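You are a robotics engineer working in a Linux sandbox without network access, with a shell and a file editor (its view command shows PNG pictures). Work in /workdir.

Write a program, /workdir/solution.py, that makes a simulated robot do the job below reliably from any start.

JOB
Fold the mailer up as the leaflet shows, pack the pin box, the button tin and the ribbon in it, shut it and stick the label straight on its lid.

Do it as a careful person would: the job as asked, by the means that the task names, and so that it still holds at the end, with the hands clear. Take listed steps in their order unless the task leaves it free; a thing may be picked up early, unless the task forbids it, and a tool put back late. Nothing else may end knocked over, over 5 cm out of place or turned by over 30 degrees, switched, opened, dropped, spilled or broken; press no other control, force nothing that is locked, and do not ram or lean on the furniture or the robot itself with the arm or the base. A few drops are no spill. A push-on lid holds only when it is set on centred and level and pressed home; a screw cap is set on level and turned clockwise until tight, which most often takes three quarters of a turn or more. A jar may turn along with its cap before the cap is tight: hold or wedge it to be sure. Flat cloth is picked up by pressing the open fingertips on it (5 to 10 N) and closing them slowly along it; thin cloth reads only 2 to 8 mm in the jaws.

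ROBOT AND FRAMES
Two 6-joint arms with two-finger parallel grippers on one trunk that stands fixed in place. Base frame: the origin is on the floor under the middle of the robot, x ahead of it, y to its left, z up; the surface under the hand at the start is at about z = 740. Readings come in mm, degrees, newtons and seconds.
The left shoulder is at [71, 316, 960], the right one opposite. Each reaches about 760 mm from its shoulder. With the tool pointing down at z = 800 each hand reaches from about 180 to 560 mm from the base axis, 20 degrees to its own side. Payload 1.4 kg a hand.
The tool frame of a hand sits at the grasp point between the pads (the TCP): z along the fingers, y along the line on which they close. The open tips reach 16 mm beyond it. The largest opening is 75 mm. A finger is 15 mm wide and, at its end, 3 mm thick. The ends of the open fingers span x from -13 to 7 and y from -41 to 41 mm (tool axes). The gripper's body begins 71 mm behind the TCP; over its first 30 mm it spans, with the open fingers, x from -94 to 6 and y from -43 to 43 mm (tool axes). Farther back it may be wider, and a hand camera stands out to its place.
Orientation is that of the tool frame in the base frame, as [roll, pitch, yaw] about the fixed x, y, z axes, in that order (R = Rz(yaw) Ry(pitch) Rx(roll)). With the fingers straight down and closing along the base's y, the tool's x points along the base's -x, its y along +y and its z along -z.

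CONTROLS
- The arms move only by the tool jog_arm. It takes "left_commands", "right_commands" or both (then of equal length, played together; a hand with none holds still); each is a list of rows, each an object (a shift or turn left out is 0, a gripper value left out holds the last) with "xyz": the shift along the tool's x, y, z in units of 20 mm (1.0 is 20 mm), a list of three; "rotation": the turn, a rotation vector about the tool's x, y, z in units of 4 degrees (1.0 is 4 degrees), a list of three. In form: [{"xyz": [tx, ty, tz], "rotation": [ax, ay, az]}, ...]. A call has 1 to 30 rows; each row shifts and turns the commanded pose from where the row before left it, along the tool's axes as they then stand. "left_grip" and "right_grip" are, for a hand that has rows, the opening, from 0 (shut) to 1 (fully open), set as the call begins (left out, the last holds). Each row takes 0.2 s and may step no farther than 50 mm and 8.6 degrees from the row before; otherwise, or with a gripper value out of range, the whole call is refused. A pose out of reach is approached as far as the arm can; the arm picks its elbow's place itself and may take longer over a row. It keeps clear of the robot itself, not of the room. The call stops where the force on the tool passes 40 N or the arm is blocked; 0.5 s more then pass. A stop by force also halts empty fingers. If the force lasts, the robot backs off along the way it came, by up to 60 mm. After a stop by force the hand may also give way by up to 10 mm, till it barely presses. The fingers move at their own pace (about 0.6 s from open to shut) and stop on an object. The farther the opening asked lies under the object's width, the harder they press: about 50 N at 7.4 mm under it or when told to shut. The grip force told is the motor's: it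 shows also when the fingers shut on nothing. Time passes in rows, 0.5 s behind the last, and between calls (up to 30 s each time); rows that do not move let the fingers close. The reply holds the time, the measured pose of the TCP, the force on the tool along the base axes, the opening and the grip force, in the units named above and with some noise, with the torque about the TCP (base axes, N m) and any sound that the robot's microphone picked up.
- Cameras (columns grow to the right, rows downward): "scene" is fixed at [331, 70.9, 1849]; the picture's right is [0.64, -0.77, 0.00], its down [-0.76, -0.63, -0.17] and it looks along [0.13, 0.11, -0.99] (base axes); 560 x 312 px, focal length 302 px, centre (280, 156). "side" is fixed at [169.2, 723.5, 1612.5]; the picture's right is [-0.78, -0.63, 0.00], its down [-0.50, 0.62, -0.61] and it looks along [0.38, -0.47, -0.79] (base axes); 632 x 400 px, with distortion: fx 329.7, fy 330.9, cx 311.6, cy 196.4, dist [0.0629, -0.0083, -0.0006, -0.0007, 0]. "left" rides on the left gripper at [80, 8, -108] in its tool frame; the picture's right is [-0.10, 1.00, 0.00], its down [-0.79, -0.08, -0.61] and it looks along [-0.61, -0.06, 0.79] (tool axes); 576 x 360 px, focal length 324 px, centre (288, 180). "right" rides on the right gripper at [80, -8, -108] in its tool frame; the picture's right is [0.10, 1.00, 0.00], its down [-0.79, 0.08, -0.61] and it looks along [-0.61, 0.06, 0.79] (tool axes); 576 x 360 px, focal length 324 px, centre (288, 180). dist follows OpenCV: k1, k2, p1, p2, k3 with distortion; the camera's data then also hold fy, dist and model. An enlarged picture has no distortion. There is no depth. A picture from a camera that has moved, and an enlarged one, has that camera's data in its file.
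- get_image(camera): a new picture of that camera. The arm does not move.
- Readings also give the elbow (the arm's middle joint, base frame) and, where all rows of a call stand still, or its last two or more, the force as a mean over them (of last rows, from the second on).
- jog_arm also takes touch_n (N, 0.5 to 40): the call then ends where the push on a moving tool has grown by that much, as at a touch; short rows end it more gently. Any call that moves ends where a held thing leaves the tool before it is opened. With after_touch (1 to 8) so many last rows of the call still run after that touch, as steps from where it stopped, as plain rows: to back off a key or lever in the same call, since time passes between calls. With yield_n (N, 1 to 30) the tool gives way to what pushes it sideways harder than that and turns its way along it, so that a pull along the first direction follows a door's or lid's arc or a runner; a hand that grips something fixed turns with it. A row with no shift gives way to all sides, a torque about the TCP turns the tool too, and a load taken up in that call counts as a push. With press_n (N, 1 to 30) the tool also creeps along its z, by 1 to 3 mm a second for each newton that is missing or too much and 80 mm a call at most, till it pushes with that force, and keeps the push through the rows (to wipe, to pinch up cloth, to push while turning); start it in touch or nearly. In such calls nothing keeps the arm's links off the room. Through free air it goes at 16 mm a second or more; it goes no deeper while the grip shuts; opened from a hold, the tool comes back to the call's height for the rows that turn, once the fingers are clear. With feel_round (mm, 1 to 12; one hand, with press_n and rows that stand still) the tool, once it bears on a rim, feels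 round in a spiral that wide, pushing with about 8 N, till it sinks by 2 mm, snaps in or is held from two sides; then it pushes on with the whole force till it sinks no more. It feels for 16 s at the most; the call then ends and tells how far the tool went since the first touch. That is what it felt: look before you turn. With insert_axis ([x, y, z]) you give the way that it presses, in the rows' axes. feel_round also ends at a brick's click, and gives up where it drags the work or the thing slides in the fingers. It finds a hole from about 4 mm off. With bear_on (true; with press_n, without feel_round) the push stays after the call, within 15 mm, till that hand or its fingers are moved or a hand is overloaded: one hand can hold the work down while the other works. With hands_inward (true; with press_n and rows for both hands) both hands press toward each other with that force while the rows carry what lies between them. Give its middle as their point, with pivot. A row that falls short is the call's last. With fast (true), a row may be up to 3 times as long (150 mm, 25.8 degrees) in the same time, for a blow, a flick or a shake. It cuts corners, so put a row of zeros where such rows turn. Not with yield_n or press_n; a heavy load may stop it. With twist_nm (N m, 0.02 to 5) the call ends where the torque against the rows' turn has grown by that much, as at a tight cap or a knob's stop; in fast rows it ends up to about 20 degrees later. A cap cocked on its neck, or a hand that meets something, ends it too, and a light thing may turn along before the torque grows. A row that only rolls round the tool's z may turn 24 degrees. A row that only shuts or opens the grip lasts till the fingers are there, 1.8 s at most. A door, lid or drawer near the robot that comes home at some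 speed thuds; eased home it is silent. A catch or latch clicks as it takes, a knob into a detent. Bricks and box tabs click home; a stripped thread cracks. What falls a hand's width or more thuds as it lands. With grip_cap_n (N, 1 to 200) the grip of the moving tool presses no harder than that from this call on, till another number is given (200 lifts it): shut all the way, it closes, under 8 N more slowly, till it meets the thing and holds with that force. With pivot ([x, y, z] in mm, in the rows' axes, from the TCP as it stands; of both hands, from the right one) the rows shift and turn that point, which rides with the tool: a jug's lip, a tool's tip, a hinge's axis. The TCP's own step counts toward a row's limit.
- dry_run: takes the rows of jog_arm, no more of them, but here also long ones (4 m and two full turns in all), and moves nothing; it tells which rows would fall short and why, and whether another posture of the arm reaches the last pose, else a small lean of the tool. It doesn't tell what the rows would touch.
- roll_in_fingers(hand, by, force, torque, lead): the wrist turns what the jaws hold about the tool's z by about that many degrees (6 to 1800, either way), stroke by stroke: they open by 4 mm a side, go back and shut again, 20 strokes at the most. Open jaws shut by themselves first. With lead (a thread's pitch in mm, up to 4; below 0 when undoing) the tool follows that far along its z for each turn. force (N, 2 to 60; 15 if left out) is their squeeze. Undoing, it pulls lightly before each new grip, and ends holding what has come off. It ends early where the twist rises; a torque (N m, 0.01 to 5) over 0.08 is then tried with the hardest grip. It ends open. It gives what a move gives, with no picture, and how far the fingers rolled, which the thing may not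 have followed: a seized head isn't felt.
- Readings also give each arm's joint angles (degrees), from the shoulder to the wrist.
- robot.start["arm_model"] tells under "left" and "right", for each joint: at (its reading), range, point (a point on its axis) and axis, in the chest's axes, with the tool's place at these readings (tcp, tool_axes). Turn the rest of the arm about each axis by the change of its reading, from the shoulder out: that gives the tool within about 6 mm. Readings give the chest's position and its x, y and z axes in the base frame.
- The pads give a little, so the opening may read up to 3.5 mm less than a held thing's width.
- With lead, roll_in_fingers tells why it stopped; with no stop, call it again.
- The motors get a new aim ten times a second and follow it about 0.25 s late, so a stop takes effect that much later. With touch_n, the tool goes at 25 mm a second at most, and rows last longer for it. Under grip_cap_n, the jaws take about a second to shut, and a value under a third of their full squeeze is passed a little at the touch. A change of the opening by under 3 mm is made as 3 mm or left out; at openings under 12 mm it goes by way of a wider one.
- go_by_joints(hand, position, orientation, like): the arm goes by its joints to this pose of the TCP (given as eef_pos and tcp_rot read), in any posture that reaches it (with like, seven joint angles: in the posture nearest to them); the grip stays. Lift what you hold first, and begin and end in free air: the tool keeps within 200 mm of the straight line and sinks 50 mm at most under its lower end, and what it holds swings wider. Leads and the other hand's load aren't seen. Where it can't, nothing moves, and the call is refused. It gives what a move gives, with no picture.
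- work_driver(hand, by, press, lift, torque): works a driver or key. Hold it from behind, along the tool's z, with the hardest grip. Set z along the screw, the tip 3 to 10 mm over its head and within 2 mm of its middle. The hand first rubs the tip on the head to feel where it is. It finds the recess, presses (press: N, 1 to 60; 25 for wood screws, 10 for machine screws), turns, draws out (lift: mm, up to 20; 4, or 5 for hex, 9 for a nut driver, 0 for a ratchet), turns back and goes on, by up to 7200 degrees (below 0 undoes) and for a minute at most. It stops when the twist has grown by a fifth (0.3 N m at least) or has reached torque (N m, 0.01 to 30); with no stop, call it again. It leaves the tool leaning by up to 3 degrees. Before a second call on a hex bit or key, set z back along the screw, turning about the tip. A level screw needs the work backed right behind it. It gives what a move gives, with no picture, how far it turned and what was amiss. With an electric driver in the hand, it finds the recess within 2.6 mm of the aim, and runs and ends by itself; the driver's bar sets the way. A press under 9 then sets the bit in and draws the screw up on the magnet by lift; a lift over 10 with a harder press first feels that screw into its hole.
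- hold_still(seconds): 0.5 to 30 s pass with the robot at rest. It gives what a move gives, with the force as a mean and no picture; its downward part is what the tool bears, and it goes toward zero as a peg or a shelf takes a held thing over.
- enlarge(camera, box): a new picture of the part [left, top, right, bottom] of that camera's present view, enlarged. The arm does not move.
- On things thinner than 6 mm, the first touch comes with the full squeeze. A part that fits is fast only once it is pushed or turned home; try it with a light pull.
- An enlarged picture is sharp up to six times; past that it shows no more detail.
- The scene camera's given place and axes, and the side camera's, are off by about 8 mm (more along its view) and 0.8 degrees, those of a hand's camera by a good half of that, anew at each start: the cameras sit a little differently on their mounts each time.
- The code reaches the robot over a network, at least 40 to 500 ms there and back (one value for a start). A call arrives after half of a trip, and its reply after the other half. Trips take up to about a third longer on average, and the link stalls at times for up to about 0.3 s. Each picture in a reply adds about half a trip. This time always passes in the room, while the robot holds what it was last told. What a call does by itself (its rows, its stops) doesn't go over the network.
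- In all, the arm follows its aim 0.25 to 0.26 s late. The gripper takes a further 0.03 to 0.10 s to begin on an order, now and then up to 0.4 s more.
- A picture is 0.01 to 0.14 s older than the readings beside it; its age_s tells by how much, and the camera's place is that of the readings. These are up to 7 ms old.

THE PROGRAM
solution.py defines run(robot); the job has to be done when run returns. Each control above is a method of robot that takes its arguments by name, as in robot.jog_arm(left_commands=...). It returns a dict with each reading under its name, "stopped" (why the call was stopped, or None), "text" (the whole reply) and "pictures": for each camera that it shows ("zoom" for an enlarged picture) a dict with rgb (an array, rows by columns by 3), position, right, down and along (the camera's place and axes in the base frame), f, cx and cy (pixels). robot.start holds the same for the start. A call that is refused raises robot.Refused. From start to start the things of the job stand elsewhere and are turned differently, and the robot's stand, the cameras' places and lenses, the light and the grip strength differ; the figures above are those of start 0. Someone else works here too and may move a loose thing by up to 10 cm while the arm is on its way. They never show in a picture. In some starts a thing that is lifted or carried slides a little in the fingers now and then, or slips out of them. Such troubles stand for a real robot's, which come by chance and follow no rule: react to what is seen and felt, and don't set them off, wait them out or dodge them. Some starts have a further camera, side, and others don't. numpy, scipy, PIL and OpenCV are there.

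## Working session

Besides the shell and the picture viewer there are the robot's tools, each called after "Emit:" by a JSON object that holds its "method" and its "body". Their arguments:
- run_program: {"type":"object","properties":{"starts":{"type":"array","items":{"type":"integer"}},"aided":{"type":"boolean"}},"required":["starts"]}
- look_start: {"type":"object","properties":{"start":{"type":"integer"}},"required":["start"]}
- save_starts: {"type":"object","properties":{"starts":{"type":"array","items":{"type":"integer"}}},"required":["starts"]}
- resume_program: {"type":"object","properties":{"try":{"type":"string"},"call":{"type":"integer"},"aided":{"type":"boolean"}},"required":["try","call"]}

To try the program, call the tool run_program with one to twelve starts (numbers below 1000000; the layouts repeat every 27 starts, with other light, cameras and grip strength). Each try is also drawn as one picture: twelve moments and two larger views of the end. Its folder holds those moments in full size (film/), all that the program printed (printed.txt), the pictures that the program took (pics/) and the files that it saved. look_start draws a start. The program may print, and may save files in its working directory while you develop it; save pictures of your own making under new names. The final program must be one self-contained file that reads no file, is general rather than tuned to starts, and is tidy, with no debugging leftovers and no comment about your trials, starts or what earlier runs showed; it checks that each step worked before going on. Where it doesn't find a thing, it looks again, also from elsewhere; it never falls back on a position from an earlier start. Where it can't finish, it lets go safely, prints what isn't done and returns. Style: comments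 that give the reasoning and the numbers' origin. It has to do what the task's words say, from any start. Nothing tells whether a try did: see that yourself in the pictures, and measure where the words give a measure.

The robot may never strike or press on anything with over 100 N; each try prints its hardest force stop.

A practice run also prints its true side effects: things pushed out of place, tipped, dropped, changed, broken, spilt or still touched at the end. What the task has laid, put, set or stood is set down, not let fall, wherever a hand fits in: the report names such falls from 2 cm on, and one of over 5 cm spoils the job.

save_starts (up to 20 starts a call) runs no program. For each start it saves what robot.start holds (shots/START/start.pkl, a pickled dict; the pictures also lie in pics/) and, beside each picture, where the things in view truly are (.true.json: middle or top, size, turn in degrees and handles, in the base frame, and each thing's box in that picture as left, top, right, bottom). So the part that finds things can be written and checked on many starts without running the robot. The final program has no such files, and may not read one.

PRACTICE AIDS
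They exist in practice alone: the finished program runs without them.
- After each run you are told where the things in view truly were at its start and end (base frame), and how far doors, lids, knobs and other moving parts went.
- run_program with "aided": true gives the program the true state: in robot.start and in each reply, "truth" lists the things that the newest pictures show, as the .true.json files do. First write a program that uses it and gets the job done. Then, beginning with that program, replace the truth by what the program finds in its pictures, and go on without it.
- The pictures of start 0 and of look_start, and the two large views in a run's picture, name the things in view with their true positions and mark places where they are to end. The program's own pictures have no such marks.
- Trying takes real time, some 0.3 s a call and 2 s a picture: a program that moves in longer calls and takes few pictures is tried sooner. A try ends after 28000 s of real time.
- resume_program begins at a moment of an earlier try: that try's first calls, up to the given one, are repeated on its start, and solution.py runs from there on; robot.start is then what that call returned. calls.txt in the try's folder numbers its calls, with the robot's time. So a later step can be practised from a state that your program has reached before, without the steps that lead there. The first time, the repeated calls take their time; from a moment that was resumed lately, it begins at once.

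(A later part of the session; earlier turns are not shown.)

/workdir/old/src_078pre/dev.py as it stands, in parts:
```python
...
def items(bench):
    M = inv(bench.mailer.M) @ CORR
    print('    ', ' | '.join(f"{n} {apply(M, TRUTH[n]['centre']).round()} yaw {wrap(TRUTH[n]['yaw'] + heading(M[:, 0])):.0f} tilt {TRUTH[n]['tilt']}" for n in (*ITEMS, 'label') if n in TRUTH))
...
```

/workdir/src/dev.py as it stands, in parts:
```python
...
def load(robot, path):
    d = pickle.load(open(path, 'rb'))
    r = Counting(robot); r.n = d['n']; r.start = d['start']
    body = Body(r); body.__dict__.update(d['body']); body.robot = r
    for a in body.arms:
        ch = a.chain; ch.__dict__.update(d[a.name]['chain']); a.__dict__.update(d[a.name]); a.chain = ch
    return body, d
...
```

```bash
cd /workdir && cat src/fold.py
```

```text
# ---------------------------------------------------------------------------------------------- folding

SIDE_PANELS = ['right outer wall', 'right wall top', 'right inner wall']
FARTHEST = 160          # a wall stays upright only if bent to its crease's end at 150 degrees; the hand leads by 10
SETTING = 6             # seconds till a fold has set as far as it will
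SPRING = 0.025          # N mm with which a crease pushes back, per mm of its length and degree past where it rests


def finger_toward(R, direction):
    return int(np.sign(R[:, 1] @ direction))


class Crease:
    """A panel's crease in a stroke's frame, at the place `along` it (u or v of the flat blank).

    A finger that comes from the side reaches `depth` mm past the panel's side edge."""

    def __init__(self, mailer, name, side, along, depth=0):
        panel, flip = PANELS[on_side(name, side)], vec(side, 1, 1)
        F = inv(mailer.M) @ mailer.frames[panel.parent]
        self.name, self.rest, self.spring, self.depth = name, mailer.angles[on_side(name, side)], SPRING * panel.length, depth
        self.point = flip * apply(F, panel.hinge + flip * np.abs(panel.axis) * along)
        self.flat, self.up = flip * (F[:3, :3] @ panel.out), flip * F[:3, 2]

    def outward(self, deg):
        return cos(deg) * self.flat + sin(deg) * self.up

    def standoff(self, deg, R):
        """From the middle of the card to between the tips of shut fingers that touch it."""
        x, y, z = self.outward(deg + 90) @ R
        return CARD / 2 + max(max(6 * x, np.interp(back, FINGER_BACK, FINGER_HEEL) * x) + np.interp(back, FINGER_BACK, FINGER_THICK) * abs(y) - back * z
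                              for back in (0, self.depth))

    def key(self, deg, radius, R, lean_on=0.0):
        """Shut fingers hold the panel at this angle. A crease gives way by half of what it is bent beyond 10 degrees."""
        force = self.spring * max(0, deg - max(self.rest, (deg - 10) / 2)) / radius
        point = self.point + radius * self.outward(deg) - self.standoff(deg, R) * self.outward(deg + 90)
        return Key(point, R, 0, 0, force * (self.outward(deg + 90) - lean_on * self.outward(deg)), {self.name: max(deg, self.rest)})

    def polar(self, point, R):
        """Angle of the panel and radius that fingertips at point stand for."""
        a, b = (point - self.point) @ self.flat, (point - self.point) @ self.up
        deg, radius = wrap(heading((a, b)) - 90) + 90, np.hypot(a, b)
        return deg + np.degrees(self.standoff(deg + 8, R) / radius), radius


def stays(deg):
    """What stays of a fold that was held for some seconds."""
    return 0.63 * (deg - 10)


class LiftEdge(Step):
    """Lift the edge of a small flat panel off the table, where nothing can get under it; on any one of the sides.

    One fingertip presses on the card behind the crease and the other stands on the table at the edge. The jaws close,
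    but not so far that the first could slide over the crease, and the hand tips about it. A third of that stays."""

    def __init__(self, bench, name, v, sides):
        super().__init__(bench, 'lift the ' + on_side(name, sides[0]))
        self.name, self.v, self.sides, self.loose = name, v, sides, [on_side(name, side) for side in sides]
        self.edge = PANELS[name].shape[:, 0].max()
        self.length = self.edge - PANELS[name].at
        self.span = min(self.length + 10, 64)

    def done(self):
        return any(lifted(self.bench, self.name, side) for side in self.sides)

    def plan(self, bench):
        def make(deg, tilt):
            R = turn(Y, 3) @ lean(-90, tilt, -90)
            pivot, inner = vec(self.edge - self.span, self.v, CARD + 6 * sin(abs(tilt))), finger_toward(R, -X)
            down = Key(pivot - 7 * X, R, self.span + 11, inner)
            tipped = [Key(pivot - 2 * X, turn(Y, -a) @ R, self.span, inner, -20 * Z, {self.name: a}) for a in np.linspace(0, deg, 4)]
            return [down.moved(45 * Z), down.moved(5 * Z), down.moved(0, push=-3 * Z)] + tipped + [tipped[-1].back(25).moved(25 * Z, width=75)]

        ranges = dict(deg=around(60 if self.length < 50 else 50, 7, 3, 0, 2), tilt=around(0, 8, 1, 3, 1.5))
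        return bench.plan([stroke for side in self.sides for stroke in variants(bench.body.arms, make, [self.name], side, **ranges)])

    def do(self, stroke):
        bench, (_, near, down, *tipped, away) = self.bench, stroke.keys
        bench.begin(stroke)
        bench.poise(stroke, near)
        bench.go(stroke, down, mm=2)
        bench.go(stroke, *[tipped[0].moved(0, push=down.push)] * 2, grip_cap_n=13)
        bench.go(stroke, tipped[0])
        bench.go(stroke, tipped[0], *tipped, deg=12, mm=40, squeeze=self.span - self.length + 5, fast=True)
        peek(bench, 'tipped', stroke, down.finger) #dev
        bench.go(stroke, tipped[-1].moved(0, width=75, push=0 * Z), away, grip_cap_n=200)
        bench.expect({self.name: 20}, stroke.side)


def lifted(bench, name, side):
    """Is the panel's free edge high enough for a fingertip to get under it?"""
    name = on_side(name, side)
    edge = PANELS[name].shape[side * PANELS[name].shape[:, 0] > np.abs(PANELS[name].shape[:, 0]).max() - 1].mean(0)
    return apply(bench.mailer.frames[name], edge)[2] > TABLE + 10


def by_ear(name, deg, ear_deg, slant, camera):
    """The jaws hold a wall's ear, coming from slant degrees above the ear's own direction."""
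    f, ear = PANELS[name].out[1], 'right ' + name.replace('wall', 'ear')
    angles = {name: deg, ear: ear_deg}
    F = about(PANELS[name].hinge, PANELS[name].axis, deg) @ about(PANELS[ear].hinge, PANELS[ear].axis, ear_deg)
    return Key(apply(F, (110, f * 85, CARD / 2)), F[:3, :3] @ axes(-way(f * slant), camera * f * way(f * slant - 90)), CARD,
               push=-np.interp(deg, [100, 130, 155], [4, 7, 11]) * Z, angles=angles)


def wall_stroke(bench, name, arm, slant, camera):
    """How far one grip can take a wall. The ear's crease is a free joint on the way: bend it as the arm needs."""
    touch = [name, 'right ' + name.replace('wall', 'ear')]
    rest, ear_rest = (bench.angle(part, arm.side) for part in touch)

    def opened(deg, ear_deg, ear_lies):
        key = by_ear(name, deg, ear_deg, slant, camera).moved(0, width=44, push=0 * Z)
        key.point[2] = max(key.point[2], 4 + 22 * abs(key.R[2, 1]))
        return [key.moved(42 * turn(PANELS[name].axis, deg) @ vec(cos(ear_lies), 0, sin(ear_lies))), key]

    def fits(*keys):
        return bench.examine(Stroke(arm, arm.side, lambda: keys, {}, 0, touch), 3) >= 3

    for cost, deg, ear_deg in sorted((late / 5 + abs(bent) / 15, rest + late, ear_rest + bent) for late in (0, 6, 12) for bent in (0, 12, -12, 24, -24)):
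        if fits(by_ear(name, deg, ear_deg, slant, camera), *opened(deg, ear_deg, ear_rest)):
            break
    else:
        return None
    path = [(deg, ear_deg)]
    for deg in np.linspace(deg, FARTHEST, int((FARTHEST - deg) / 9) + 2)[1:]:
        # Past upright the ear's lower edge meets the flat side wall unless the ear is bent back.
        most = np.interp(deg, [85, 100, 126, 155], [65, 14, -2, -48])
        wish = min(most - 4, np.interp(deg, [90, 155], [ear_rest, -52]))
        steps = sorted(path[-1][1] + vec(0, 7, -7, 14, -14, -20), key=lambda ear_deg: abs(ear_deg - wish))
        ear_deg = next((e for e in steps if -70 < e < most and fits(by_ear(name, deg, e, slant, camera))), None)
        if ear_deg is None:
            break
        path.append((deg, ear_deg))
    home = [step for step in path if step[0] > stays(path[-1][0]) - 3][::-1]
    keys = opened(*path[0], ear_rest) + [by_ear(name, *step, slant, camera) for step in path + home] + opened(*home[-1], home[-1][1])[::-1]
    stroke = Stroke(arm, arm.side, lambda: keys, {}, cost + (FARTHEST - path[-1][0]) / 4, touch)
    stroke.info = slant, camera, np.array(path)[[0, -1]].T.round() #dev
    return stroke if stays(path[-1][0]) > min(rest + 6, 88) else None


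class FoldWall(Step):
    """The jaws take a wall by an ear and turn it about its crease, which needs no second hand, but several grips."""
    tries = 7

    def __init__(self, bench, name, wish, enough):
        super().__init__(bench, 'fold up the ' + name)
        self.name, self.ear, self.wish, self.enough = name, 'right ' + name.replace('wall', 'ear'), wish, enough
        self.needs = [LiftEdge(bench, self.ear, 75 * PANELS[name].out[1], (1, -1))]
        self.loose = [name, self.ear, on_side(self.ear, -1), 'back wall', 'lid']

    def done(self):
        return self.bench.angle(self.name) >= max(self.enough, self.wish - 2 * max(0, self.made - 1))

    def plan(self, bench):
        arms = [arm for arm in bench.body.arms if lifted(bench, self.ear, arm.side)]
        return bench.plan(filter(None, [wall_stroke(bench, self.name, arm, slant, camera) for arm in arms for slant in range(0, 66, 8) for camera in (1, -1)]))

    def do(self, stroke):
        bench, keys = self.bench, stroke.keys
        top = int(np.argmax([key.angles[self.name] for key in keys]))
        bench.begin(stroke)
        bench.poise(stroke, keys[1])
        bench.pinch(stroke, keys[2].moved(0, push=-Z))
        bench.go(stroke, *keys[2:top + 1], squeeze=CARD)
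        bench.body.wait(SETTING)
        peek(bench, 'held', stroke) #dev
        bench.go(stroke, *keys[top:-2], squeeze=CARD)
        bench.go(stroke, keys[-2], *keys[-2:])
        bench.expect({**keys[-1].angles, self.name: min(90, stays(keys[top].angles[self.name]))}, stroke.side)


def lid_frame(lid, flap=0, wall=90):
    """The tuck flap's frame; with the flap straight, that is the lid's too."""
    return functools.reduce(np.dot, [about(PANELS[name].hinge, PANELS[name].axis, deg) for name, deg in (('back wall', wall), ('lid', lid), ('tuck flap', flap))])


def by_flap(u, v, slant, lid, flap, wall=90):
    """The jaws hold the flap from its free edge, slanting to their own side, their tips at u, v of the flat blank."""
    F = lid_frame(lid, flap, wall)
    return Key(apply(F, (u, v, CARD / 2)), F[:3, :3] @ axes(-way(90 - slant), way(-slant)), CARD, angles={'back wall': wall, 'lid': lid, 'tuck flap': flap})


def by_lid(bench, arm, lid, force):
    """The jaws reach over the straight flap down to the lid, hold that at this angle and press the mailer down by it."""
    def make(u, slant):
        shut = by_flap(u, 195, slant, rest, 0, wall)
        opened = shut.moved(0, width=40)
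        return [opened.back(85), opened, shut, by_flap(u, 195, slant, lid, 0).moved(0, push=-force * Z)]

    rest, wall = bench.angle('lid'), bench.angle('back wall')
    return variants([arm], make, ['lid', 'tuck flap'], u=around(55, 10, 2, 1), slant=around(25, 10, 2, 1))


class FoldEar(Step):
    """Shut fingers sweep an ear in. The other hand holds the ear's wall, which the least outward force would unfold."""
    MOST = 140

    def __init__(self, bench, arm, name):
        super().__init__(bench, 'fold in the ' + on_side(name, arm.side))
        self.arm, self.name, self.wall = arm, name, PANELS[name].parent
        self.loose = [on_side(name, arm.side), self.wall]

    def done(self):
        return self.bench.angle(self.name, self.arm.side) > 80 - 3 * self.made

    def plan(self, bench):
        front, held = self.wall == 'front wall', bench.supposing(angles={self.wall: 90})
        crease = Crease(held.mailer, self.name, self.arm.side, -59 if front else 59)

        def make(toward, tilt):
            R = lean(toward, tilt, toward - 90)
            behind = crease.key(crease.rest, 36, R).moved(-14 * crease.outward(crease.rest + 90))
            sweep = [crease.key(deg, 37, R, lean_on=-np.interp(deg, [90, 125], [0, 0.4])) for deg in np.linspace(crease.rest, self.MOST, 7)]
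            sweep = [key.moved(0, push=0.85 * key.push - 0.45 * np.linalg.norm(key.push) * Z) for key in sweep]
            home = [crease.key(deg, radius, R).moved(0, push=0 * Z, angles={self.name: max(deg, 85)}) for deg, radius in ((120, 37), (90, 38), (60, 43))]
            return [behind.moved(40 * X + 20 * Z), behind] + sweep + home + [home[-1].back(50)]

        strokes = variants([self.arm], make, [self.name], toward=around(-5 if front else -20, 8, 2, 1), tilt=around(56, 6, 2, 0))
        return held.plan_pair(strokes, lambda arm: by_front_wall(bench, arm) if front else by_lid(bench, arm, bench.angle('lid'), 5))

    def do(self, stroke, holder):
        bench, keys = self.bench, stroke.keys
        with bench.gripped(holder):
            bench.approach(stroke)
            bench.poise(stroke, keys[1])
            bench.go(stroke, *keys[2:9], mm=10)
            bench.body.wait(SETTING)
            peek(bench, f'{keys[8].point} {keys[8].push}', stroke) #dev
            bench.go(stroke, *keys[9:], mm=10)
            bench.expect({self.name: 85}, stroke.side)


class RaiseSide(Step):
    """Shut fingers lift the inner wall's edge, slide on to the outer wall and push that upright."""

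    def __init__(self, bench, arm):
        super().__init__(bench, f'raise the {arm.name} side')
        self.arm, self.loose = arm, [on_side(name, arm.side) for name in SIDE_PANELS[::2]]
        self.needs = [LiftEdge(bench, SIDE_PANELS[2], -28, [arm.side])]

    def done(self):
        return self.bench.angle(SIDE_PANELS[0], self.arm.side) > 38

    def plan(self, bench):
        crease = Crease(bench.mailer, SIDE_PANELS[0], self.arm.side, 0)

        def make(toward, tilt, roll):
            R = lean(toward, tilt, toward + roll)
            keys = [Key((u, 0, z), R, 0) for u, z in ((245, 55), (232, 5), (198, 5), (188, 30), (155, 40))]
            keys += [crease.key(deg, 42, R) for deg in (65, 80, 90)]
            return keys + [Key((u, 0, z), R, 0, angles={SIDE_PANELS[0]: 50}) for u, z in ((150, 45), (190, 90))]

        strokes = variants([self.arm], make, SIDE_PANELS, toward=around(0, 15, 2, 2), tilt=around(55, 6, 2, 0), roll=around(-90, 30, 0, 2))
        return bench.supposing(angles={'front wall': 90}).plan_pair(strokes, functools.partial(by_front_wall, bench))

    def do(self, stroke, holder):
        bench, keys = self.bench, stroke.keys
        with bench.gripped(holder):
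            bench.approach(stroke)
            bench.poise(stroke, keys[1])
            bench.go(stroke, *keys[2:8], mm=10)
            bench.body.wait(4)
            peek(bench, f'{keys[7].point}', stroke) #dev
            bench.go(stroke, *keys[8:])
            bench.expect(keys[-1].angles, stroke.side)


def straddle(outer, top, inner, height, radius, force, pitch, v):
    """One fingertip on the outer wall at this height, the other on the inner wall at this radius."""
    angles = dict(zip(SIDE_PANELS, (outer, top, inner)))
    frames = Mailer(np.eye(4), angles).frames
    a, b = (apply(frames[name], vec(PANELS[name].at + r, 0, 0)) for name, r in ((SIDE_PANELS[0], height), (SIDE_PANELS[2], radius)))
    R = turn(Y, heading((a[0] - b[0], b[2] - a[2]))) @ lean(-90, pitch, -90)
    return Key((a + b) / 2 + v * Y, R, np.linalg.norm(a - b), angles=angles, push=-force * Z)


LATCHED = dict(zip(SIDE_PANELS + ['right front ear', 'right back ear', 'front wall', 'back wall'], (90, 80, 100, 90, 90, 90, 90)))


class RollSide(Step):
    """One fingertip backs the outer wall while the other takes the inner wall over and down.

    That leaves the tab above its slot, as the narrow wall top bends less than the inner wall. So the palm presses on
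    the wall top, and the hand twists till the inner fingertip has the tab home; shut jaws would hold it back."""
    SPRUNG = dict(zip(SIDE_PANELS, (52, 36, 66)))       # what stays if the tab does not catch

    def __init__(self, bench, arm):
        super().__init__(bench, f'roll the {arm.name} inner wall over')
        self.arm, self.needs = arm, [RaiseSide(bench, arm)]
        self.others = [{on_side(name, arm.side): deg for name, deg in angles.items()} for angles in (LATCHED, self.SPRUNG)]

    def done(self):
        outer, top, inner = (self.bench.angle(name, self.arm.side) for name in SIDE_PANELS)
        return outer > 80 and top + inner > 160

    @staticmethod
    def pressing(twist, force, lift=0, width=15):
        T = about(vec(89.5, 0, 65), Y, -twist) @ pose(vec(89.5, 25, 12 + lift), lean(-90, 44, -90))
        return Key(T[:3, 3], T[:3, :3], width, push=-force * Z, angles=LATCHED).moved(0, behind=PALM)

    def plan(self, bench):
        def make(pitch, v):
            keys = [straddle(*step, pitch, v) for step in (
                (80, 10, 40, 48, 40, 0), (83, 30, 60, 48, 40, 2), (85, 45, 75, 46, 40, 2), (86, 55, 90, 33, 40, 3), (88, 65, 100, 22, 42, 3))]
            pressed = [self.pressing(7, 16), self.pressing(0, 0, 10, 40), self.pressing(0, 0, 70, 40)]
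            return [keys[0].moved(by * X, angles={}) for by in (110, 60)] + keys + pressed

        strokes = variants([self.arm], make, list(LATCHED)[:5], pitch=around(42, 6, 4, 0), v=around(15, 8, 3, 0))
        return bench.supposing(angles={'front wall': 90}).plan_pair(strokes, functools.partial(by_front_wall, bench))

    def latch(self, stroke):
        """True once the tab is heard to click."""
        bench, pressing = self.bench, self.pressing
        for force in (15, 18, 20):
            bench.go(stroke, *[pressing(0, 0, 8)] * 3)
            bench.go(stroke, pressing(-3, 4), *[pressing(-3, 10)] * 3, *[pressing(0, force)] * 5, mm=3)
            for twist in (6, 12, 16, 16, 8, 18):
                if 'click' not in bench.body.heard:
                    bench.go(stroke, *[pressing(twist, force)] * 4, deg=2)
            peek(bench, f'{force}', stroke) #dev
            bench.go(stroke, pressing(4, 0), pressing(0, 0, 4))
            if 'click' in bench.body.heard:
                return True
        return False

    def do(self, stroke, holder):
        bench, (*rolling, _, opened, away) = self.bench, stroke.keys
        with bench.gripped(holder):
            bench.approach(stroke)
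            bench.body.heard = ''
            for key in rolling[2:]:
                bench.go(stroke, key, mm=8)
            latched = self.latch(stroke)
            bench.go(stroke, opened, opened, away)
            bench.expect(LATCHED if latched else self.SPRUNG, stroke.side)
            if latched:     # the front wall now stays upright
                holder.revise(rest=90)
```

```bash
cd /workdir && cat src/pack.py src/lid.py src/label.py
```

```text
# ---------------------------------------------------------------------------------------------- packing

# Side by side (u), with room for a fingertip between them and for the lid's wings at the ends.
SLOTS = {'pin box': 54, 'button tin': -51, 'ribbon': 4}
GENTLE = 9              # N; several times what these things weigh, and far from denting them


def clasp(foot, toward, tilt, width, roll=0):
    """The jaws around a thing whose foot is at this place, their tips 2 mm above what it stands on."""
    point = (2 + 6 * sin(abs(tilt))) * Z + (2 - 6 * sin(tilt)) * way(toward)
    R = turn(way(toward), roll)
    return Key(foot + R @ point + width / 2 * sin(abs(roll)) * Z, R @ lean(toward, tilt, toward), width)


def put_keys(key, out):
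    return [key.moved(out), key.moved(0.6 * out), key.moved(0.12 * out), key] + [key.moved(t * out, width=key.width + 6) for t in (0, 0.5, 1)]


class Pack(Step):
    """Takes an item into the mailer. If it cannot be gripped as that needs, it is first set down nearer by and turned."""
    tries = 6

    def __init__(self, bench, name):
        super().__init__(bench, 'pack the ' + name)
        self.name, self.size, self.likely = name, ITEMS[name], {}

    def done(self):
        return self.name in self.bench.packed

    def look(self):
        super().look()
        find_items(self.bench, **self.likely)

    def picks(self, arms, tilts, turns):
        def make(turned, tilt):
            T = inv(self.bench.mailer.M) @ self.bench.things[self.name].T
            key = clasp(T[:3, 3], heading(T[:, 0]) + turned, tilt, self.size[turned % 180 == 0])
            opened = key.moved(0, width=min(75, key.width + 24))
            return [opened.moved(45 * Z), opened, key, key.moved(45 * Z)]

        turns = range(0, 360, 15) if self.size[0] == self.size[1] else turns
        return variants(arms, make, [self.name, 'board'], side=1, turned=dict.fromkeys(turns, 0), tilt=tilts)

    def puts_in_mailer(self, arm):
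        """Only a hand that leans over the front wall fits in. Near a side wall it leans away from that too, as the
        fingers thicken upward; the thing then lands on its edge and settles by 5 mm."""
        def make(u, v, tilt, roll):
            key = clasp(vec(u, v, CARD + self.size[2] * taken(u)), -90 - (u / 4 + roll) / 3, tilt, self.size[1], u / 4 + roll)
            return put_keys(key, 90 * unit(1.4 * Z - key.R[:, 2]))

        def taken(u):
            return any(abs(thing.T[0, 3] - u) < (thing.size[1] + self.size[1]) / 2 for thing in self.bench.packed.values())

        slots = {slot + off: abs(slot + off - SLOTS[self.name]) ** 0.5 / 2 + 12 * taken(slot + off)
                 for slot in SLOTS.values() for off in (0, -3, 3) if abs(slot + off) + self.size[1] / 2 < 74}
        return variants([arm], make, [self.name], side=1, u=slots, v=around(2, 5, 1, 1, 0.3), tilt=around(37, 4, 1, 1, 0.3), roll=around(0, 3, 1, 1))

    def puts_on_table(self, pick):
        """To a free place between the thing and the mailer, and turned so that it can be taken as packing needs it."""
        bench, M = self.bench, self.bench.mailer.M
        start = apply(inv(M), bench.things[self.name].T[:3, 3]) * vec(1, 1, 0)
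        taken = np.vstack([thing.points for other, thing in bench.things.items() if other != self.name] + [bench.mailer.points(PANELS)])
        spots = [t * start + (1 - t) * vec(np.sign(start[0]) * u, 0, 0) for t in (0.1, 0.3, 0.5) for u in (150, 200, 250, 320)]
        spots = {tuple(spot): 0 for spot in spots if np.linalg.norm((taken - apply(M, spot))[:, :2], axis=1).min() > 55}

        def make(spot, toward):
            return put_keys(clasp(vec(*spot), toward, pick.how['tilt'], pick.keys[2].width), 40 * Z)

        towards = around(-90, 20, 4, 4) if pick.how['turned'] % 180 == 0 else {-140: 0, -40: 0, -160: 1, -20: 1}
        return variants([pick.arm], make, [self.name], side=1, spot=spots, toward=towards)

    def attempt(self):
        def direct(arm):
            return bench.plan(self.picks([arm], around(37, 5, 2, 3, 1.5), (0, 180)))

        bench = self.bench
        # An arm that reaches far across the other's side has little strength and aim left.
        across = bench.things[self.name].T[1, 3] / 60
        score, arm = best_of([(direct(arm)[0] + max(0, arm.side * across), arm) for arm in bench.body.arms])
        staged = NO_PLAN
        if score > 12:
            for first, pick in bench.ranked(self.picks(bench.body.arms, around(18, 6, 6, 6, 0.3), (0, 90, 180, 270)), {}, 3):
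                staged = best_of([staged] + [(12 + first + second, pick, put) for second, put in bench.ranked(self.puts_on_table(pick), {})])
        if staged[0] < score:
            note('staged', *staged[1:]) #dev
            return self.do(*staged[1:])
        put, = make_room(bench, lambda supposed: supposed.plan(self.puts_in_mailer(arm)))
        self.do(*strokes_of(direct(arm)), put)

    def do(self, pick, put):
        bench, arm = self.bench, pick.arm
        bench.rest(bench.body.other(arm))
        bench.approach(pick)
        bench.body.settle(arm)
        T = bench.inspect(self.name, arm.name, bench.things[self.name].T, 10, 12)
        if T is None:
            raise Moved(f'the {self.name} was moved')
        bench.things[self.name] = Thing(T, self.size, 3)
        pick.revise()
        _, around_it, shut, up = pick.keys
        bench.poise(pick, around_it)
        bench.go(pick, *[shut] * 7, squeeze=75, grip_cap_n=GENTLE)
        if abs(arm.width - shut.width + 1) > 4:
            raise Trouble(f'the jaws missed the {self.name}')
        bench.go(pick, up, squeeze=75)
        del bench.things[self.name]
        self.likely = {self.name: put.keys[3].placed(bench.mailer.M, 1)[0] @ inv(shut.placed(bench.mailer.M, 1)[0]) @ T}
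        planned = bench.mailer
        try:
            bench.begin(put, load=1)
        except Trouble:
            # Back to where it came from, rather than let it fall.
            pick.keys = [key.moved(0, carried=inv(bench.mailer.M) @ planned.M) for key in put_keys(shut, 45 * Z)]
            bench.approach(pick, load=1)
            self.set_down(pick)
            raise
        self.set_down(put)

    def set_down(self, put):
        bench, keys = self.bench, put.keys
        for key in keys[1:3]:
            if put.arm.width < 8:
                raise Trouble(f'the {self.name} slipped out of the jaws')
            bench.poise(put, key, squeeze=75)
        bench.go(put, *[keys[3].moved(-2 * Z, push=-1.5 * Z)] * 2, mm=4, squeeze=75)
        peek(bench, f'down {keys[3].point}', put) #dev
        bench.go(put, *[keys[4].moved(-2 * Z, push=-1.5 * Z)] * 3, *keys[5:])


# ---------------------------------------------------------------------------------------------- shutting

class FoldWing(Step):
    """Shut fingers sweep a wing in. It has to stay within a few degrees of square, or it lands on the side wall or
    on the contents; its crease has no stop, so the last degrees are made in small steps."""
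    NAME = 'right lid wing'

    def __init__(self, bench, arm):
        super().__init__(bench, f'fold the {arm.name} lid wing')
        self.arm, self.loose, self.most = arm, [on_side(self.NAME, arm.side)], 154

    def done(self):
        return self.bench.angle(self.NAME, self.arm.side) > 87 - self.made

    def plan(self, bench):
        lid = np.clip(bench.angle('lid'), 0, 20)
        held = bench.supposing(angles={'lid': lid})
        crease = Crease(held.mailer, self.NAME, self.arm.side, 157, depth=10)

        def make(first, last, tilt, roll):
            def at(deg, radius, share=0):
                toward = np.interp(deg, [0, self.most], [first, last])
                key = crease.key(deg, radius, lean(toward, tilt, toward + roll))
                return key.moved(0, push=share * key.push)
            behind = at(crease.rest, 40).moved(-16 * crease.outward(crease.rest + 90))
            sweep = [at(deg, 41, 0.45) for deg in np.linspace(crease.rest, self.most - 6, 8)]
            home = [at(deg, radius).moved(0, angles={self.NAME: max(deg, 92)}) for deg, radius in ((125, 40), (95, 41), (65, 46))]
            return [behind.back(45), behind] + sweep + home + [home[-1].back(45)]

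        strokes = variants([self.arm], make, [self.NAME], first=around(0, 10, 1, 1), last=around(-25, 10, 2, 1), tilt=around(60, 8, 2, 1), roll=around(0, 30, 3, 0))
        return held.plan_pair(strokes, lambda arm: by_lid(bench, arm, lid, 7))

    def do(self, stroke, holder):
        bench, keys, key = self.bench, stroke.keys, stroke.keys[9]
        with bench.gripped(holder):
            crease = Crease(bench.mailer, self.NAME, stroke.side, 157, depth=10)
            bench.approach(stroke)
            bench.poise(stroke, keys[1])
            bench.go(stroke, *keys[2:10], mm=10)
            self.most += 4
            for _ in range(9):
                bench.follow_holder()
                short = self.most - crease.polar(bench.fingertip(stroke), key.R)[0]
                peek(bench, f'est {self.most - short:.0f}', stroke) #dev
                if short < 2:
                    break
                key = key.moved(0, push=key.push + np.clip(short / 12, 0.25, 0.8) * crease.outward(self.most + 80))
                bench.go(stroke, key, key)
            bench.body.wait(SETTING)
            bench.go(stroke, *keys[10:], mm=10)
            bench.expect({self.NAME: 93}, stroke.side)


def on_side_wall(arm):
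    """Shut fingers press on the top of a side wall, leaning away from the lid's wing."""
    def make(v, toward, tilt):
        down = Key((92, v, 64 + 3 * sin(tilt)), lean(toward, tilt, toward - 90), 0).moved(-3 * cos(tilt) * X)
        return [down.back(45).moved(10 * Z), down.moved(6 * Z), down, down.moved(0, push=-18 * Z, angles={'lid': 60})]

    return variants([arm], make, list(LATCHED) + ['right lid wing', 'lid'], v=around(-20, 12, 1, 1), toward=around(0, 12, 2, 0), tilt=around(45, 8, 1, 1))


class FoldFlap(Step):
    """The jaws turn the flap forward. The hand can go no lower than level, so the lid is bent back meanwhile."""
    loose = ('tuck flap', 'lid')

    def done(self):
        return self.bench.angle('tuck flap') > 62 - 3 * self.made

    def plan(self, bench):
        def make(u, slant, most):
            turned = [by_flap(u, 226, slant, -0.28 * deg, deg).moved(0, push=vec(0, 1, -2) * deg / 55) for deg in np.linspace(rest, most, 7)[1:]]
            first, last = by_flap(u, 226, slant, bench.angle('lid'), rest), by_flap(u, 226, slant, 0, stays(most))
            opened = [key.moved(0, width=30) for key in (first, last)]
            return [opened[0].back(55), opened[0], first] + turned + [last, opened[1], opened[1].back(50)]

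        rest = bench.angle('tuck flap')
        strokes = variants(bench.body.arms, make, ['tuck flap'], u=around(10, 15, 0, 2), slant=around(8, 12, 0, 3), most=around(116, 8, 2, 0, 3))
        return bench.plan_pair(strokes, on_side_wall)

    def do(self, stroke, holder):
        bench, keys = self.bench, stroke.keys
        with bench.pressed(holder):
            bench.approach(stroke)
            bench.poise(stroke, keys[1])
            bench.pinch(stroke, keys[2])
            bench.go(stroke, *keys[3:9], squeeze=CARD)
            bench.body.wait(SETTING)
            peek(bench, f'{keys[8].point}', stroke) #dev
            bench.go(stroke, keys[9], squeeze=CARD)
            bench.go(stroke, keys[10], *keys[10:])
            bench.expect(keys[-1].angles)


def astride(lid, flap, u, pitch, out=35):
    """One fingertip lies on the lid, 22 mm from the flap's crease, and the other that far out on the flap."""
    A, B = lid_frame(lid), lid_frame(lid, flap)
    a, b = apply(A, (u, 183, 0)), apply(B, (u, 205 + out, 0))
    roll = turn(X, max(-8, heading((a - b)[1:])))
    R = roll @ lean(0, pitch, 0)
    push = np.clip(lid / 20, 0, 2) * A[:3, 2] + max(0, flap - 70) / 20 * B[:3, 2]
    return Key(b + 6 * sin(pitch) * roll[:, 2], R, np.linalg.norm(a - b), finger_toward(R, -roll[:, 1]), push, {'lid': lid, 'tuck flap': flap})


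def on_lid(lid, u, pitch, force):
    """The jaws are level, and the rear fingertip presses on the lid."""
    F, R = lid_frame(lid), lean(0, pitch, 0)
    return Key(apply(F, (u, 183, 0)) + 6 * sin(pitch) * Z, R, 40, finger_toward(R, Y), force * F[:3, 2], {'lid': lid, 'tuck flap': 180 - lid})


class Shut(Step):
    """One finger brings the lid down while the other bends the flap in. The flap clears the front wall only when it is
    bent to 107 degrees, and reaches that wall with the lid at 57. A lid that is not tucked in springs up again."""
    others = [{'lid': lid, 'tuck flap': 72} for lid in (0, 25, 50)]

    def done(self):
        return self.bench.angle('lid') > 86

    def plan(self, bench):
        lid, flap = bench.angle('lid'), bench.angle('tuck flap')

        def make(**how):
            above = astride(lid, flap, out=28, **how).moved(8 * Z, push=0 * Z, width=62)
            keys = [above.moved(vec(0, -25, 50)), above, astride(max(lid, 8), 82, out=32, **how).moved(0, width=62)]
            steps = (20, 88), (32, 90), (44, 92), (45, 102), (46, 112), (47, 122), (55, 122), (63, 122)
            keys += [astride(max(lid, deg), bent, **how) for deg, bent in steps]
            home = [on_lid(max(lid, deg), force=force, **how) for deg, force in ((70, 3), (80, 4), (90, 5), (90, 14))]
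            return (keys if lid < 65 else [home[0].back(45), home[0].back(8)]) + home + [home[-1].moved(z * Z, push=0 * Z) for z in (0, 45)]

        strokes = variants(bench.body.arms, make, ['tuck flap', 'front wall', 'lid'], u=around(0, 20, 0, 2), pitch=around(30, 8, 2, 2))
        return bench.plan_pair(strokes, on_side_wall)

    def do(self, stroke, holder):
        bench, keys = self.bench, stroke.keys
        with bench.pressed(holder):
            bench.approach(stroke)
            bench.poise(stroke, keys[1])
            bench.go(stroke, keys[2], mm=8)
            if not bench.insist(stroke, *keys[3:-6], grip_cap_n=10):
                raise Trouble('the lid met something on its way down')
            for key in keys[-6:]:
                bench.go(stroke, key, mm=8)
                peek(bench, f'{key.point} {key.push}', stroke, key.finger) #dev
            bench.expect({'lid': 90, 'tuck flap': 90})


# ---------------------------------------------------------------------------------------------- the label

BITE = 13               # how far the jaws reach over the label's free end, of the 20 mm that overhang the feeder
DROOP = 4               # degrees by which it hangs below the line of the fingers


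def by_label(F, y, z, dip, camera, width=0):
    """The fingers point along the label (its frame is F), dipping by dip; the arm does not reach it with level ones."""
    return Key(apply(F, (0, y, z)), F[:3, :3] @ turn(X, -dip) @ axes(Y, camera * X), width)


def on_label(arms, places, width, **ranges):
    """The fingertips press on the label at each of these places (v), lifting in between."""
    def make(toward, tilt, roll):
        R = lean(toward, tilt, toward + roll)
        downs = [Key((0, v, LID_TOP + 6 * sin(tilt)), R, width) for v in places]
        keys = [key for down in downs for key in (down.moved(7 * Z), down, down.moved(0, push=-12 * Z), down, down.moved(7 * Z))]
        return [keys[0].back(45)] + keys + [keys[-1].back(45)]

    return variants(arms, make, ['lid'], **ranges)


class LayLabel(Step):
    """One hand peels the label off the feeder and lays it on the lid, far end first. The other pins it down there,
    or its glue would keep it on the finger."""
    tries = 3

    def __init__(self, bench, what):
        super().__init__(bench, what)
        self.laid = None                        # its pose in the mailer's frame

    def done(self):
        return self.laid is not None

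    def look(self):
        super().look()
        M = self.bench.mailer.M
        T = self.bench.inspect('label', 'scene', M @ pose(LID_TOP * Z), 40)
        self.laid = None if T is None else inv(M) @ T

    def takes(self, T):
        def make(dip, camera, T=T):
            F = inv(self.bench.mailer.M) @ T
            opened = by_label(F, BITE - 40, 0, dip, camera, 30)
            return [opened.back(45), opened] + [by_label(F, BITE - 40 + y, z, dip, camera) for y, z in ((0, 0), (5, 25), (14, 50), (0, 90))]

        strokes = variants(self.bench.body.arms, make, ['feeder'], side=1, dip=around(30, 5, 0, 6), camera={1: 0, -1: 0.5})
        for stroke in strokes:
            stroke.cost += max(0, stroke.arm.side * T[1, 3] / 40)
        return strokes

    @staticmethod
    def plan_laying(arm, camera, bench):
        def make(dip, slip=np.eye(4)):
            F, free = pose(LID_TOP * Z), 80 - BITE
            touch = vec(38 - free * cos(dip + DROOP), free * sin(dip + DROOP))
            keys = [by_label(F, *place, dip, camera) for place in (touch + (0, 40), touch + (0, 8), touch, (BITE - 38, 19), (BITE - 41, 6))]
            keys = [key.moved(key.R @ slip[:3, 3], R=key.R @ slip[:3, :3]) for key in keys]
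            return keys + [keys[-1].moved(vec(0, v, z), width=10) for v, z in ((0, 3), (-45, 8), (-50, 45))]

        def helpers(other):
            return on_label([other], (25, 2), 0, toward=around(35, 15, 2, 1), tilt=around(38, 8, 1, 1), roll=around(-40, 20, 1, 1))

        return bench.plan_pair(variants([arm], make, ['lid', 'front wall', 'tuck flap'], side=1, dip=around(35, 5, 1, 4)), helpers)

    def attempt(self):
        bench = self.bench
        T = find_label(bench, bench.things['feeder'].T @ pose(-31 * Y))
        take, = strokes_of(bench.plan(self.takes(T)))
        lay, helper = make_room(bench, functools.partial(self.plan_laying, take.arm, take.how['camera']))
        take.revise()
        self.lay(lay, helper, self.peel(take, T))

    def peel(self, take, T):
        """Gives the label's pose in the tool's frame."""
        bench, arm = self.bench, take.arm
        bench.rest(bench.body.other(arm))
        bench.approach(take)
        bench.body.settle(arm)
        T = bench.inspect('label', arm.name, T, 10, 10)
        if T is None:
            raise Moved('the label was moved')
        take.revise(T=T)
        _, around_it, shut, *peeling = take.keys
        bench.poise(take, around_it)
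        bench.go(take, *[shut] * 4)
        bench.go(take, *peeling, mm=4)
        return inv(pose(0 * Z, axes(Y, take.how['camera'] * X))) @ pose(0 * Z, turn(X, -DROOP)) @ pose((40 - BITE) * Y)

    def lay(self, lay, helper, held):
        bench, arm = self.bench, lay.arm
        for _ in range(3):
            try:
                bench.begin(lay, load=40)
                break
            except Moved:
                continue
        bench.body.settle(arm)
        # Against the teal lid the label shows well, and with that how it really sits in the jaws.
        T = bench.inspect('label', 'scene', arm.now @ held, 14, 25)
        if T is None:
            raise Trouble('the label is not in the jaws')
        lay.revise(slip=held @ inv(T) @ arm.now)
        bench.poise(lay, lay.keys[1])
        bench.go(lay, *lay.keys[2:5], mm=3)
        lpeek(bench, lay, 'down') #dev
        bench.approach(helper)
        bench.poise(helper, helper.keys[1])
        bench.go(helper, *helper.keys[2:9], mm=4)
        bench.go(lay, *[lay.keys[5]] * 3, lay.keys[6], mm=3)
        bench.go(lay, lay.keys[7])
        bench.go(helper, *helper.keys[9:], mm=8)


class PressLabel(LayLabel):
    """Two fingertips press the label down from end to end."""

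    def done(self):
        return self.laid is not None and self.pressed and abs(wrap(heading(self.laid[:, 0]), 180)) < 8 and np.hypot(*self.laid[:2, 3]) < 15

    def attempt(self):
        bench, self.pressed = self.bench, False
        strokes = on_label(bench.body.arms, (34, 22, 10, -2, -14, -25, -33), 30, toward={-90: 0}, tilt=around(10, 8, 1, 2), roll={0: 0})
        stroke, = make_room(bench, lambda supposed: supposed.plan(map(copy.copy, strokes)))
        bench.begin(stroke)
        bench.poise(stroke, stroke.keys[1])
        bench.go(stroke, *stroke.keys[2:], mm=8)
        self.pressed = True
```

View /workdir/runs/078_start7/film.png

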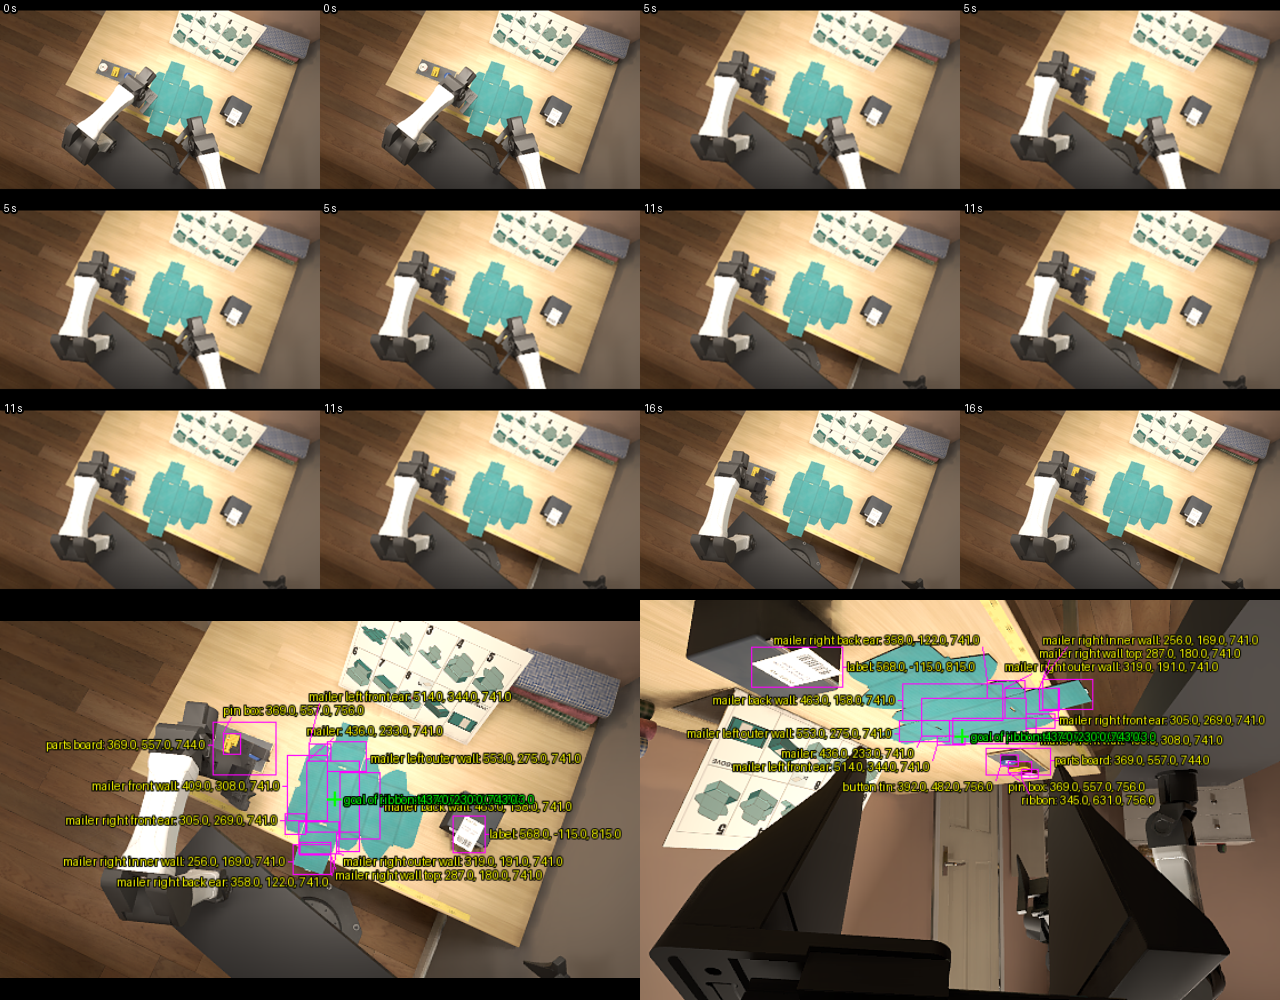

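```bash
cd /workdir && cat lib.py b.sh dry.py && python3 -c "
import pickle, numpy as np
np.set_printoptions(suppress=True, precision=0, linewidth=200)
L=pickle.load(open('lay.pkl','rb'))
print(type(L), list(L.items())[0] if isinstance(L,dict) else L[0])
" | cut -c1-600; cat /tmp/dry_all.txt; ps aux | grep dry | head
```

```text
import re
_s=open('/workdir/solution.py').read()
exec(compile(_s,'solution.py','exec'))
cd /workdir; cat src/base.py src/arm.py src/shape.py src/see.py src/box.py src/fit.py src/find.py src/plan.py src/work.py src/cal.py src/move.py src/fold.py src/pack.py src/lid.py src/label.py src/main.py > /tmp/all.py; if [ "$1" = final ]; then grep -v "#dev$" /tmp/all.py > solution.py; else cat /tmp/all.py src/dev.py exp.py > solution.py; fi; python3 -m py_compile solution.py
import sys,io,contextlib,os,time,pickle,multiprocessing as mp
os.environ['OMP_NUM_THREADS']='1'
exec(compile(open('/workdir/solution.py').read(),'solution.py','exec'))
os.makedirs('/tmp/dry',exist_ok=True); os.chdir('/tmp/dry')
LAY=pickle.load(open('/workdir/lay.pkl','rb')); rng=np.random.default_rng(int(os.environ.get('SEED',0)))
class Fake:
    class Refused(Exception): pass
    def __init__(s,i): s.start=pickle.load(open(f'/workdir/shots/{i}/start.pkl','rb')); s.i=i; s.rows=0; s.hold=2.3
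    def rep(s):
        r={'stopped':None,'text':'heard click','time':0}
        for a in s.bench.body.arms:
            T=a.chain.fk(a.aim_q);a.wanted=a.aim_q;n=a.name
            r.update({n+'_eef_pos':T[:3,3],n+'_tcp_rot':Rot.from_matrix(T[:3,:3]).as_euler('xyz',degrees=True),n+'_joint angles':np.insert(a.aim_q,2,0),n+'_force':np.zeros(3),n+'_width':max(s.hold,a.grip*75)})
        return r
    def jog_arm(s,**k):
        s.rows+=len(k.get('left_commands') or k['right_commands'])+3
        if 'grip_cap_n' in k: s.hold=s.w if k['grip_cap_n']==GENTLE else 2.3
        return s.rep()
    def hold_still(s,**k): return s.rep()
class Counting(Counting):
    def __getattr__(s,k): s.n+=1; return getattr(s.r,k)
def get_ready(b):
    f=b.body.robot.r; f.bench=b; M,b.table,foot=LAY[f.i]; b.mailer=Mailer(M); b.things=things_of(f.i)
    b.things['leaflet']=Thing(foot@pose(10*Y,turn(X,-25)),(520,10,330),16)
    b.rest(*b.body.arms)
    if os.environ.get('CAL'):
        for arm in b.body.arms:
            for q in view_postures(b,arm): b.travel(arm,q,75)
            b.rest(arm)
        list(b.viewpoints())
    b.ground=TABLE
def see(b,cams,loose=(),others=()):
    if 'lid' in loose and 'back wall' in loose:
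        b.mailer=Mailer(b.mailer.M@pose(np.r_[rng.normal(size=2)*8,0],turn(Z,rng.normal()*5)),b.mailer.angles)
    if len(cams)>2: print('  <>',b.mailer.M[:2,3].round(),round(heading(b.mailer.M[:,0])),compare(b.mailer,b.mailer).split('|')[1][:50])
    return 0,1
Bench.see=see
_go=Bench.go
def go(b,s,*keys,**k): b.body.robot.r.w=keys[0].width-1; return _go(b,s,*keys,**k)
Bench.go=go
Bench.inspect=lambda b,name,cam,T,*a: T
def find_label(b,likely): return b.standing('label',likely)
def peek(*a,**k): pass
lpeek=checkpoint=peek; RESUME=None; STOP=int(os.environ['STOP']) if 'STOP' in os.environ else None
def one(i):
    out=io.StringIO(); t0=time.time(); f=Fake(i)
    with contextlib.redirect_stdout(out):
        try: run(f)
        except Exception: import traceback; print('Stopped',traceback.format_exc())
    s=out.getvalue(); open(f'/tmp/dry/{i}.txt','w').write(s)
    sc=[float(x) for x in re.findall(r'\* ([\d.]+) ',s)]
    return f"{i}: {time.time()-t0:.0f}s calls {f.bench.body.robot.n} sim {f.rows/5:.0f}s moves {s.count('* move')} tries {s.count('== ')} troubles {s.count('TROUBLE')} staged {s.count('staged')//2} "+' '.join(l[:140] for l in s.splitlines() if l.startswith('Stopped'))
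if __name__=='__main__':
    ids=[int(a) for a in sys.argv[1:]] or range(27)
    for r in mp.Pool(2).imap_unordered(one,ids): print(r,flush=True)
<class 'dict'> (0, (array([[ -1.,   1.,   0., 471.],
       [ -1.,  -1.,   0., 129.],
       [  0.,   0.,   1., 740.],
       [  0.,   0.,   0.,   1.]]), array([[[1034.,  504.]],

       [[1016.,  547.]],

       [[1008.,  557.]],

       [[ 869.,  722.]],

       [[ 848.,  747.]],

       [[ 842.,  747.]],

       [[ 824.,  748.]],

       [[ 716.,  744.]],

       [[ 526.,  736.]],

       [[ 436.,  732.]],

       [[ 395.,  730.]],

       [[ 324.,  726.]],

       [[ 269.,  710.]],

       [[ 261.,  707.]],

       [[ 258.,  705.]],

       [[ 252.,  699.]],

       [[ 252.,  693.]],

       [[ 253.,  668.]],

       [[ 266.,  402.]],

       [[ 293., -152.]],

       [[ 314., -443.]],

       [[ 318., -448.]],

       [[ 371., -465.]],

       [[ 644., -447.]],

       [[ 877., -419.]],

       [[ 912., -409.]],

       [[ 918., -405.]],

       [[ 922., -403.]],

       [[1034.,  421.]]], dtype=float32), array([[ -0.,   1.,   0., 794.],
       [ -1.,  -0.,   0., 200.],
       [  0.,   0.,   1., 740.],
       [  0.,   0.,   0.,   1.]])))
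1: 68s calls 488 sim 1158s moves 6 tries 26 troubles 4 staged 1 Stopped: could not shut the lid (the right arm cannot reach its work).
0: 89s calls 435 sim 1070s moves 1 tries 26 troubles 0 staged 1 
2: 67s calls 455 sim 1122s moves 4 tries 25 troubles 0 staged 0 
3: 103s calls 514 sim 1249s moves 9 tries 26 troubles 0 staged 0 
agent     8408  0.0  0.0   7696  3164 ?        S    03:20   0:00 timeout 3000 python3 dry.py
agent     8755  0.0  0.0   4320  2696 ?        S    03:24   0:00 grep dry
```

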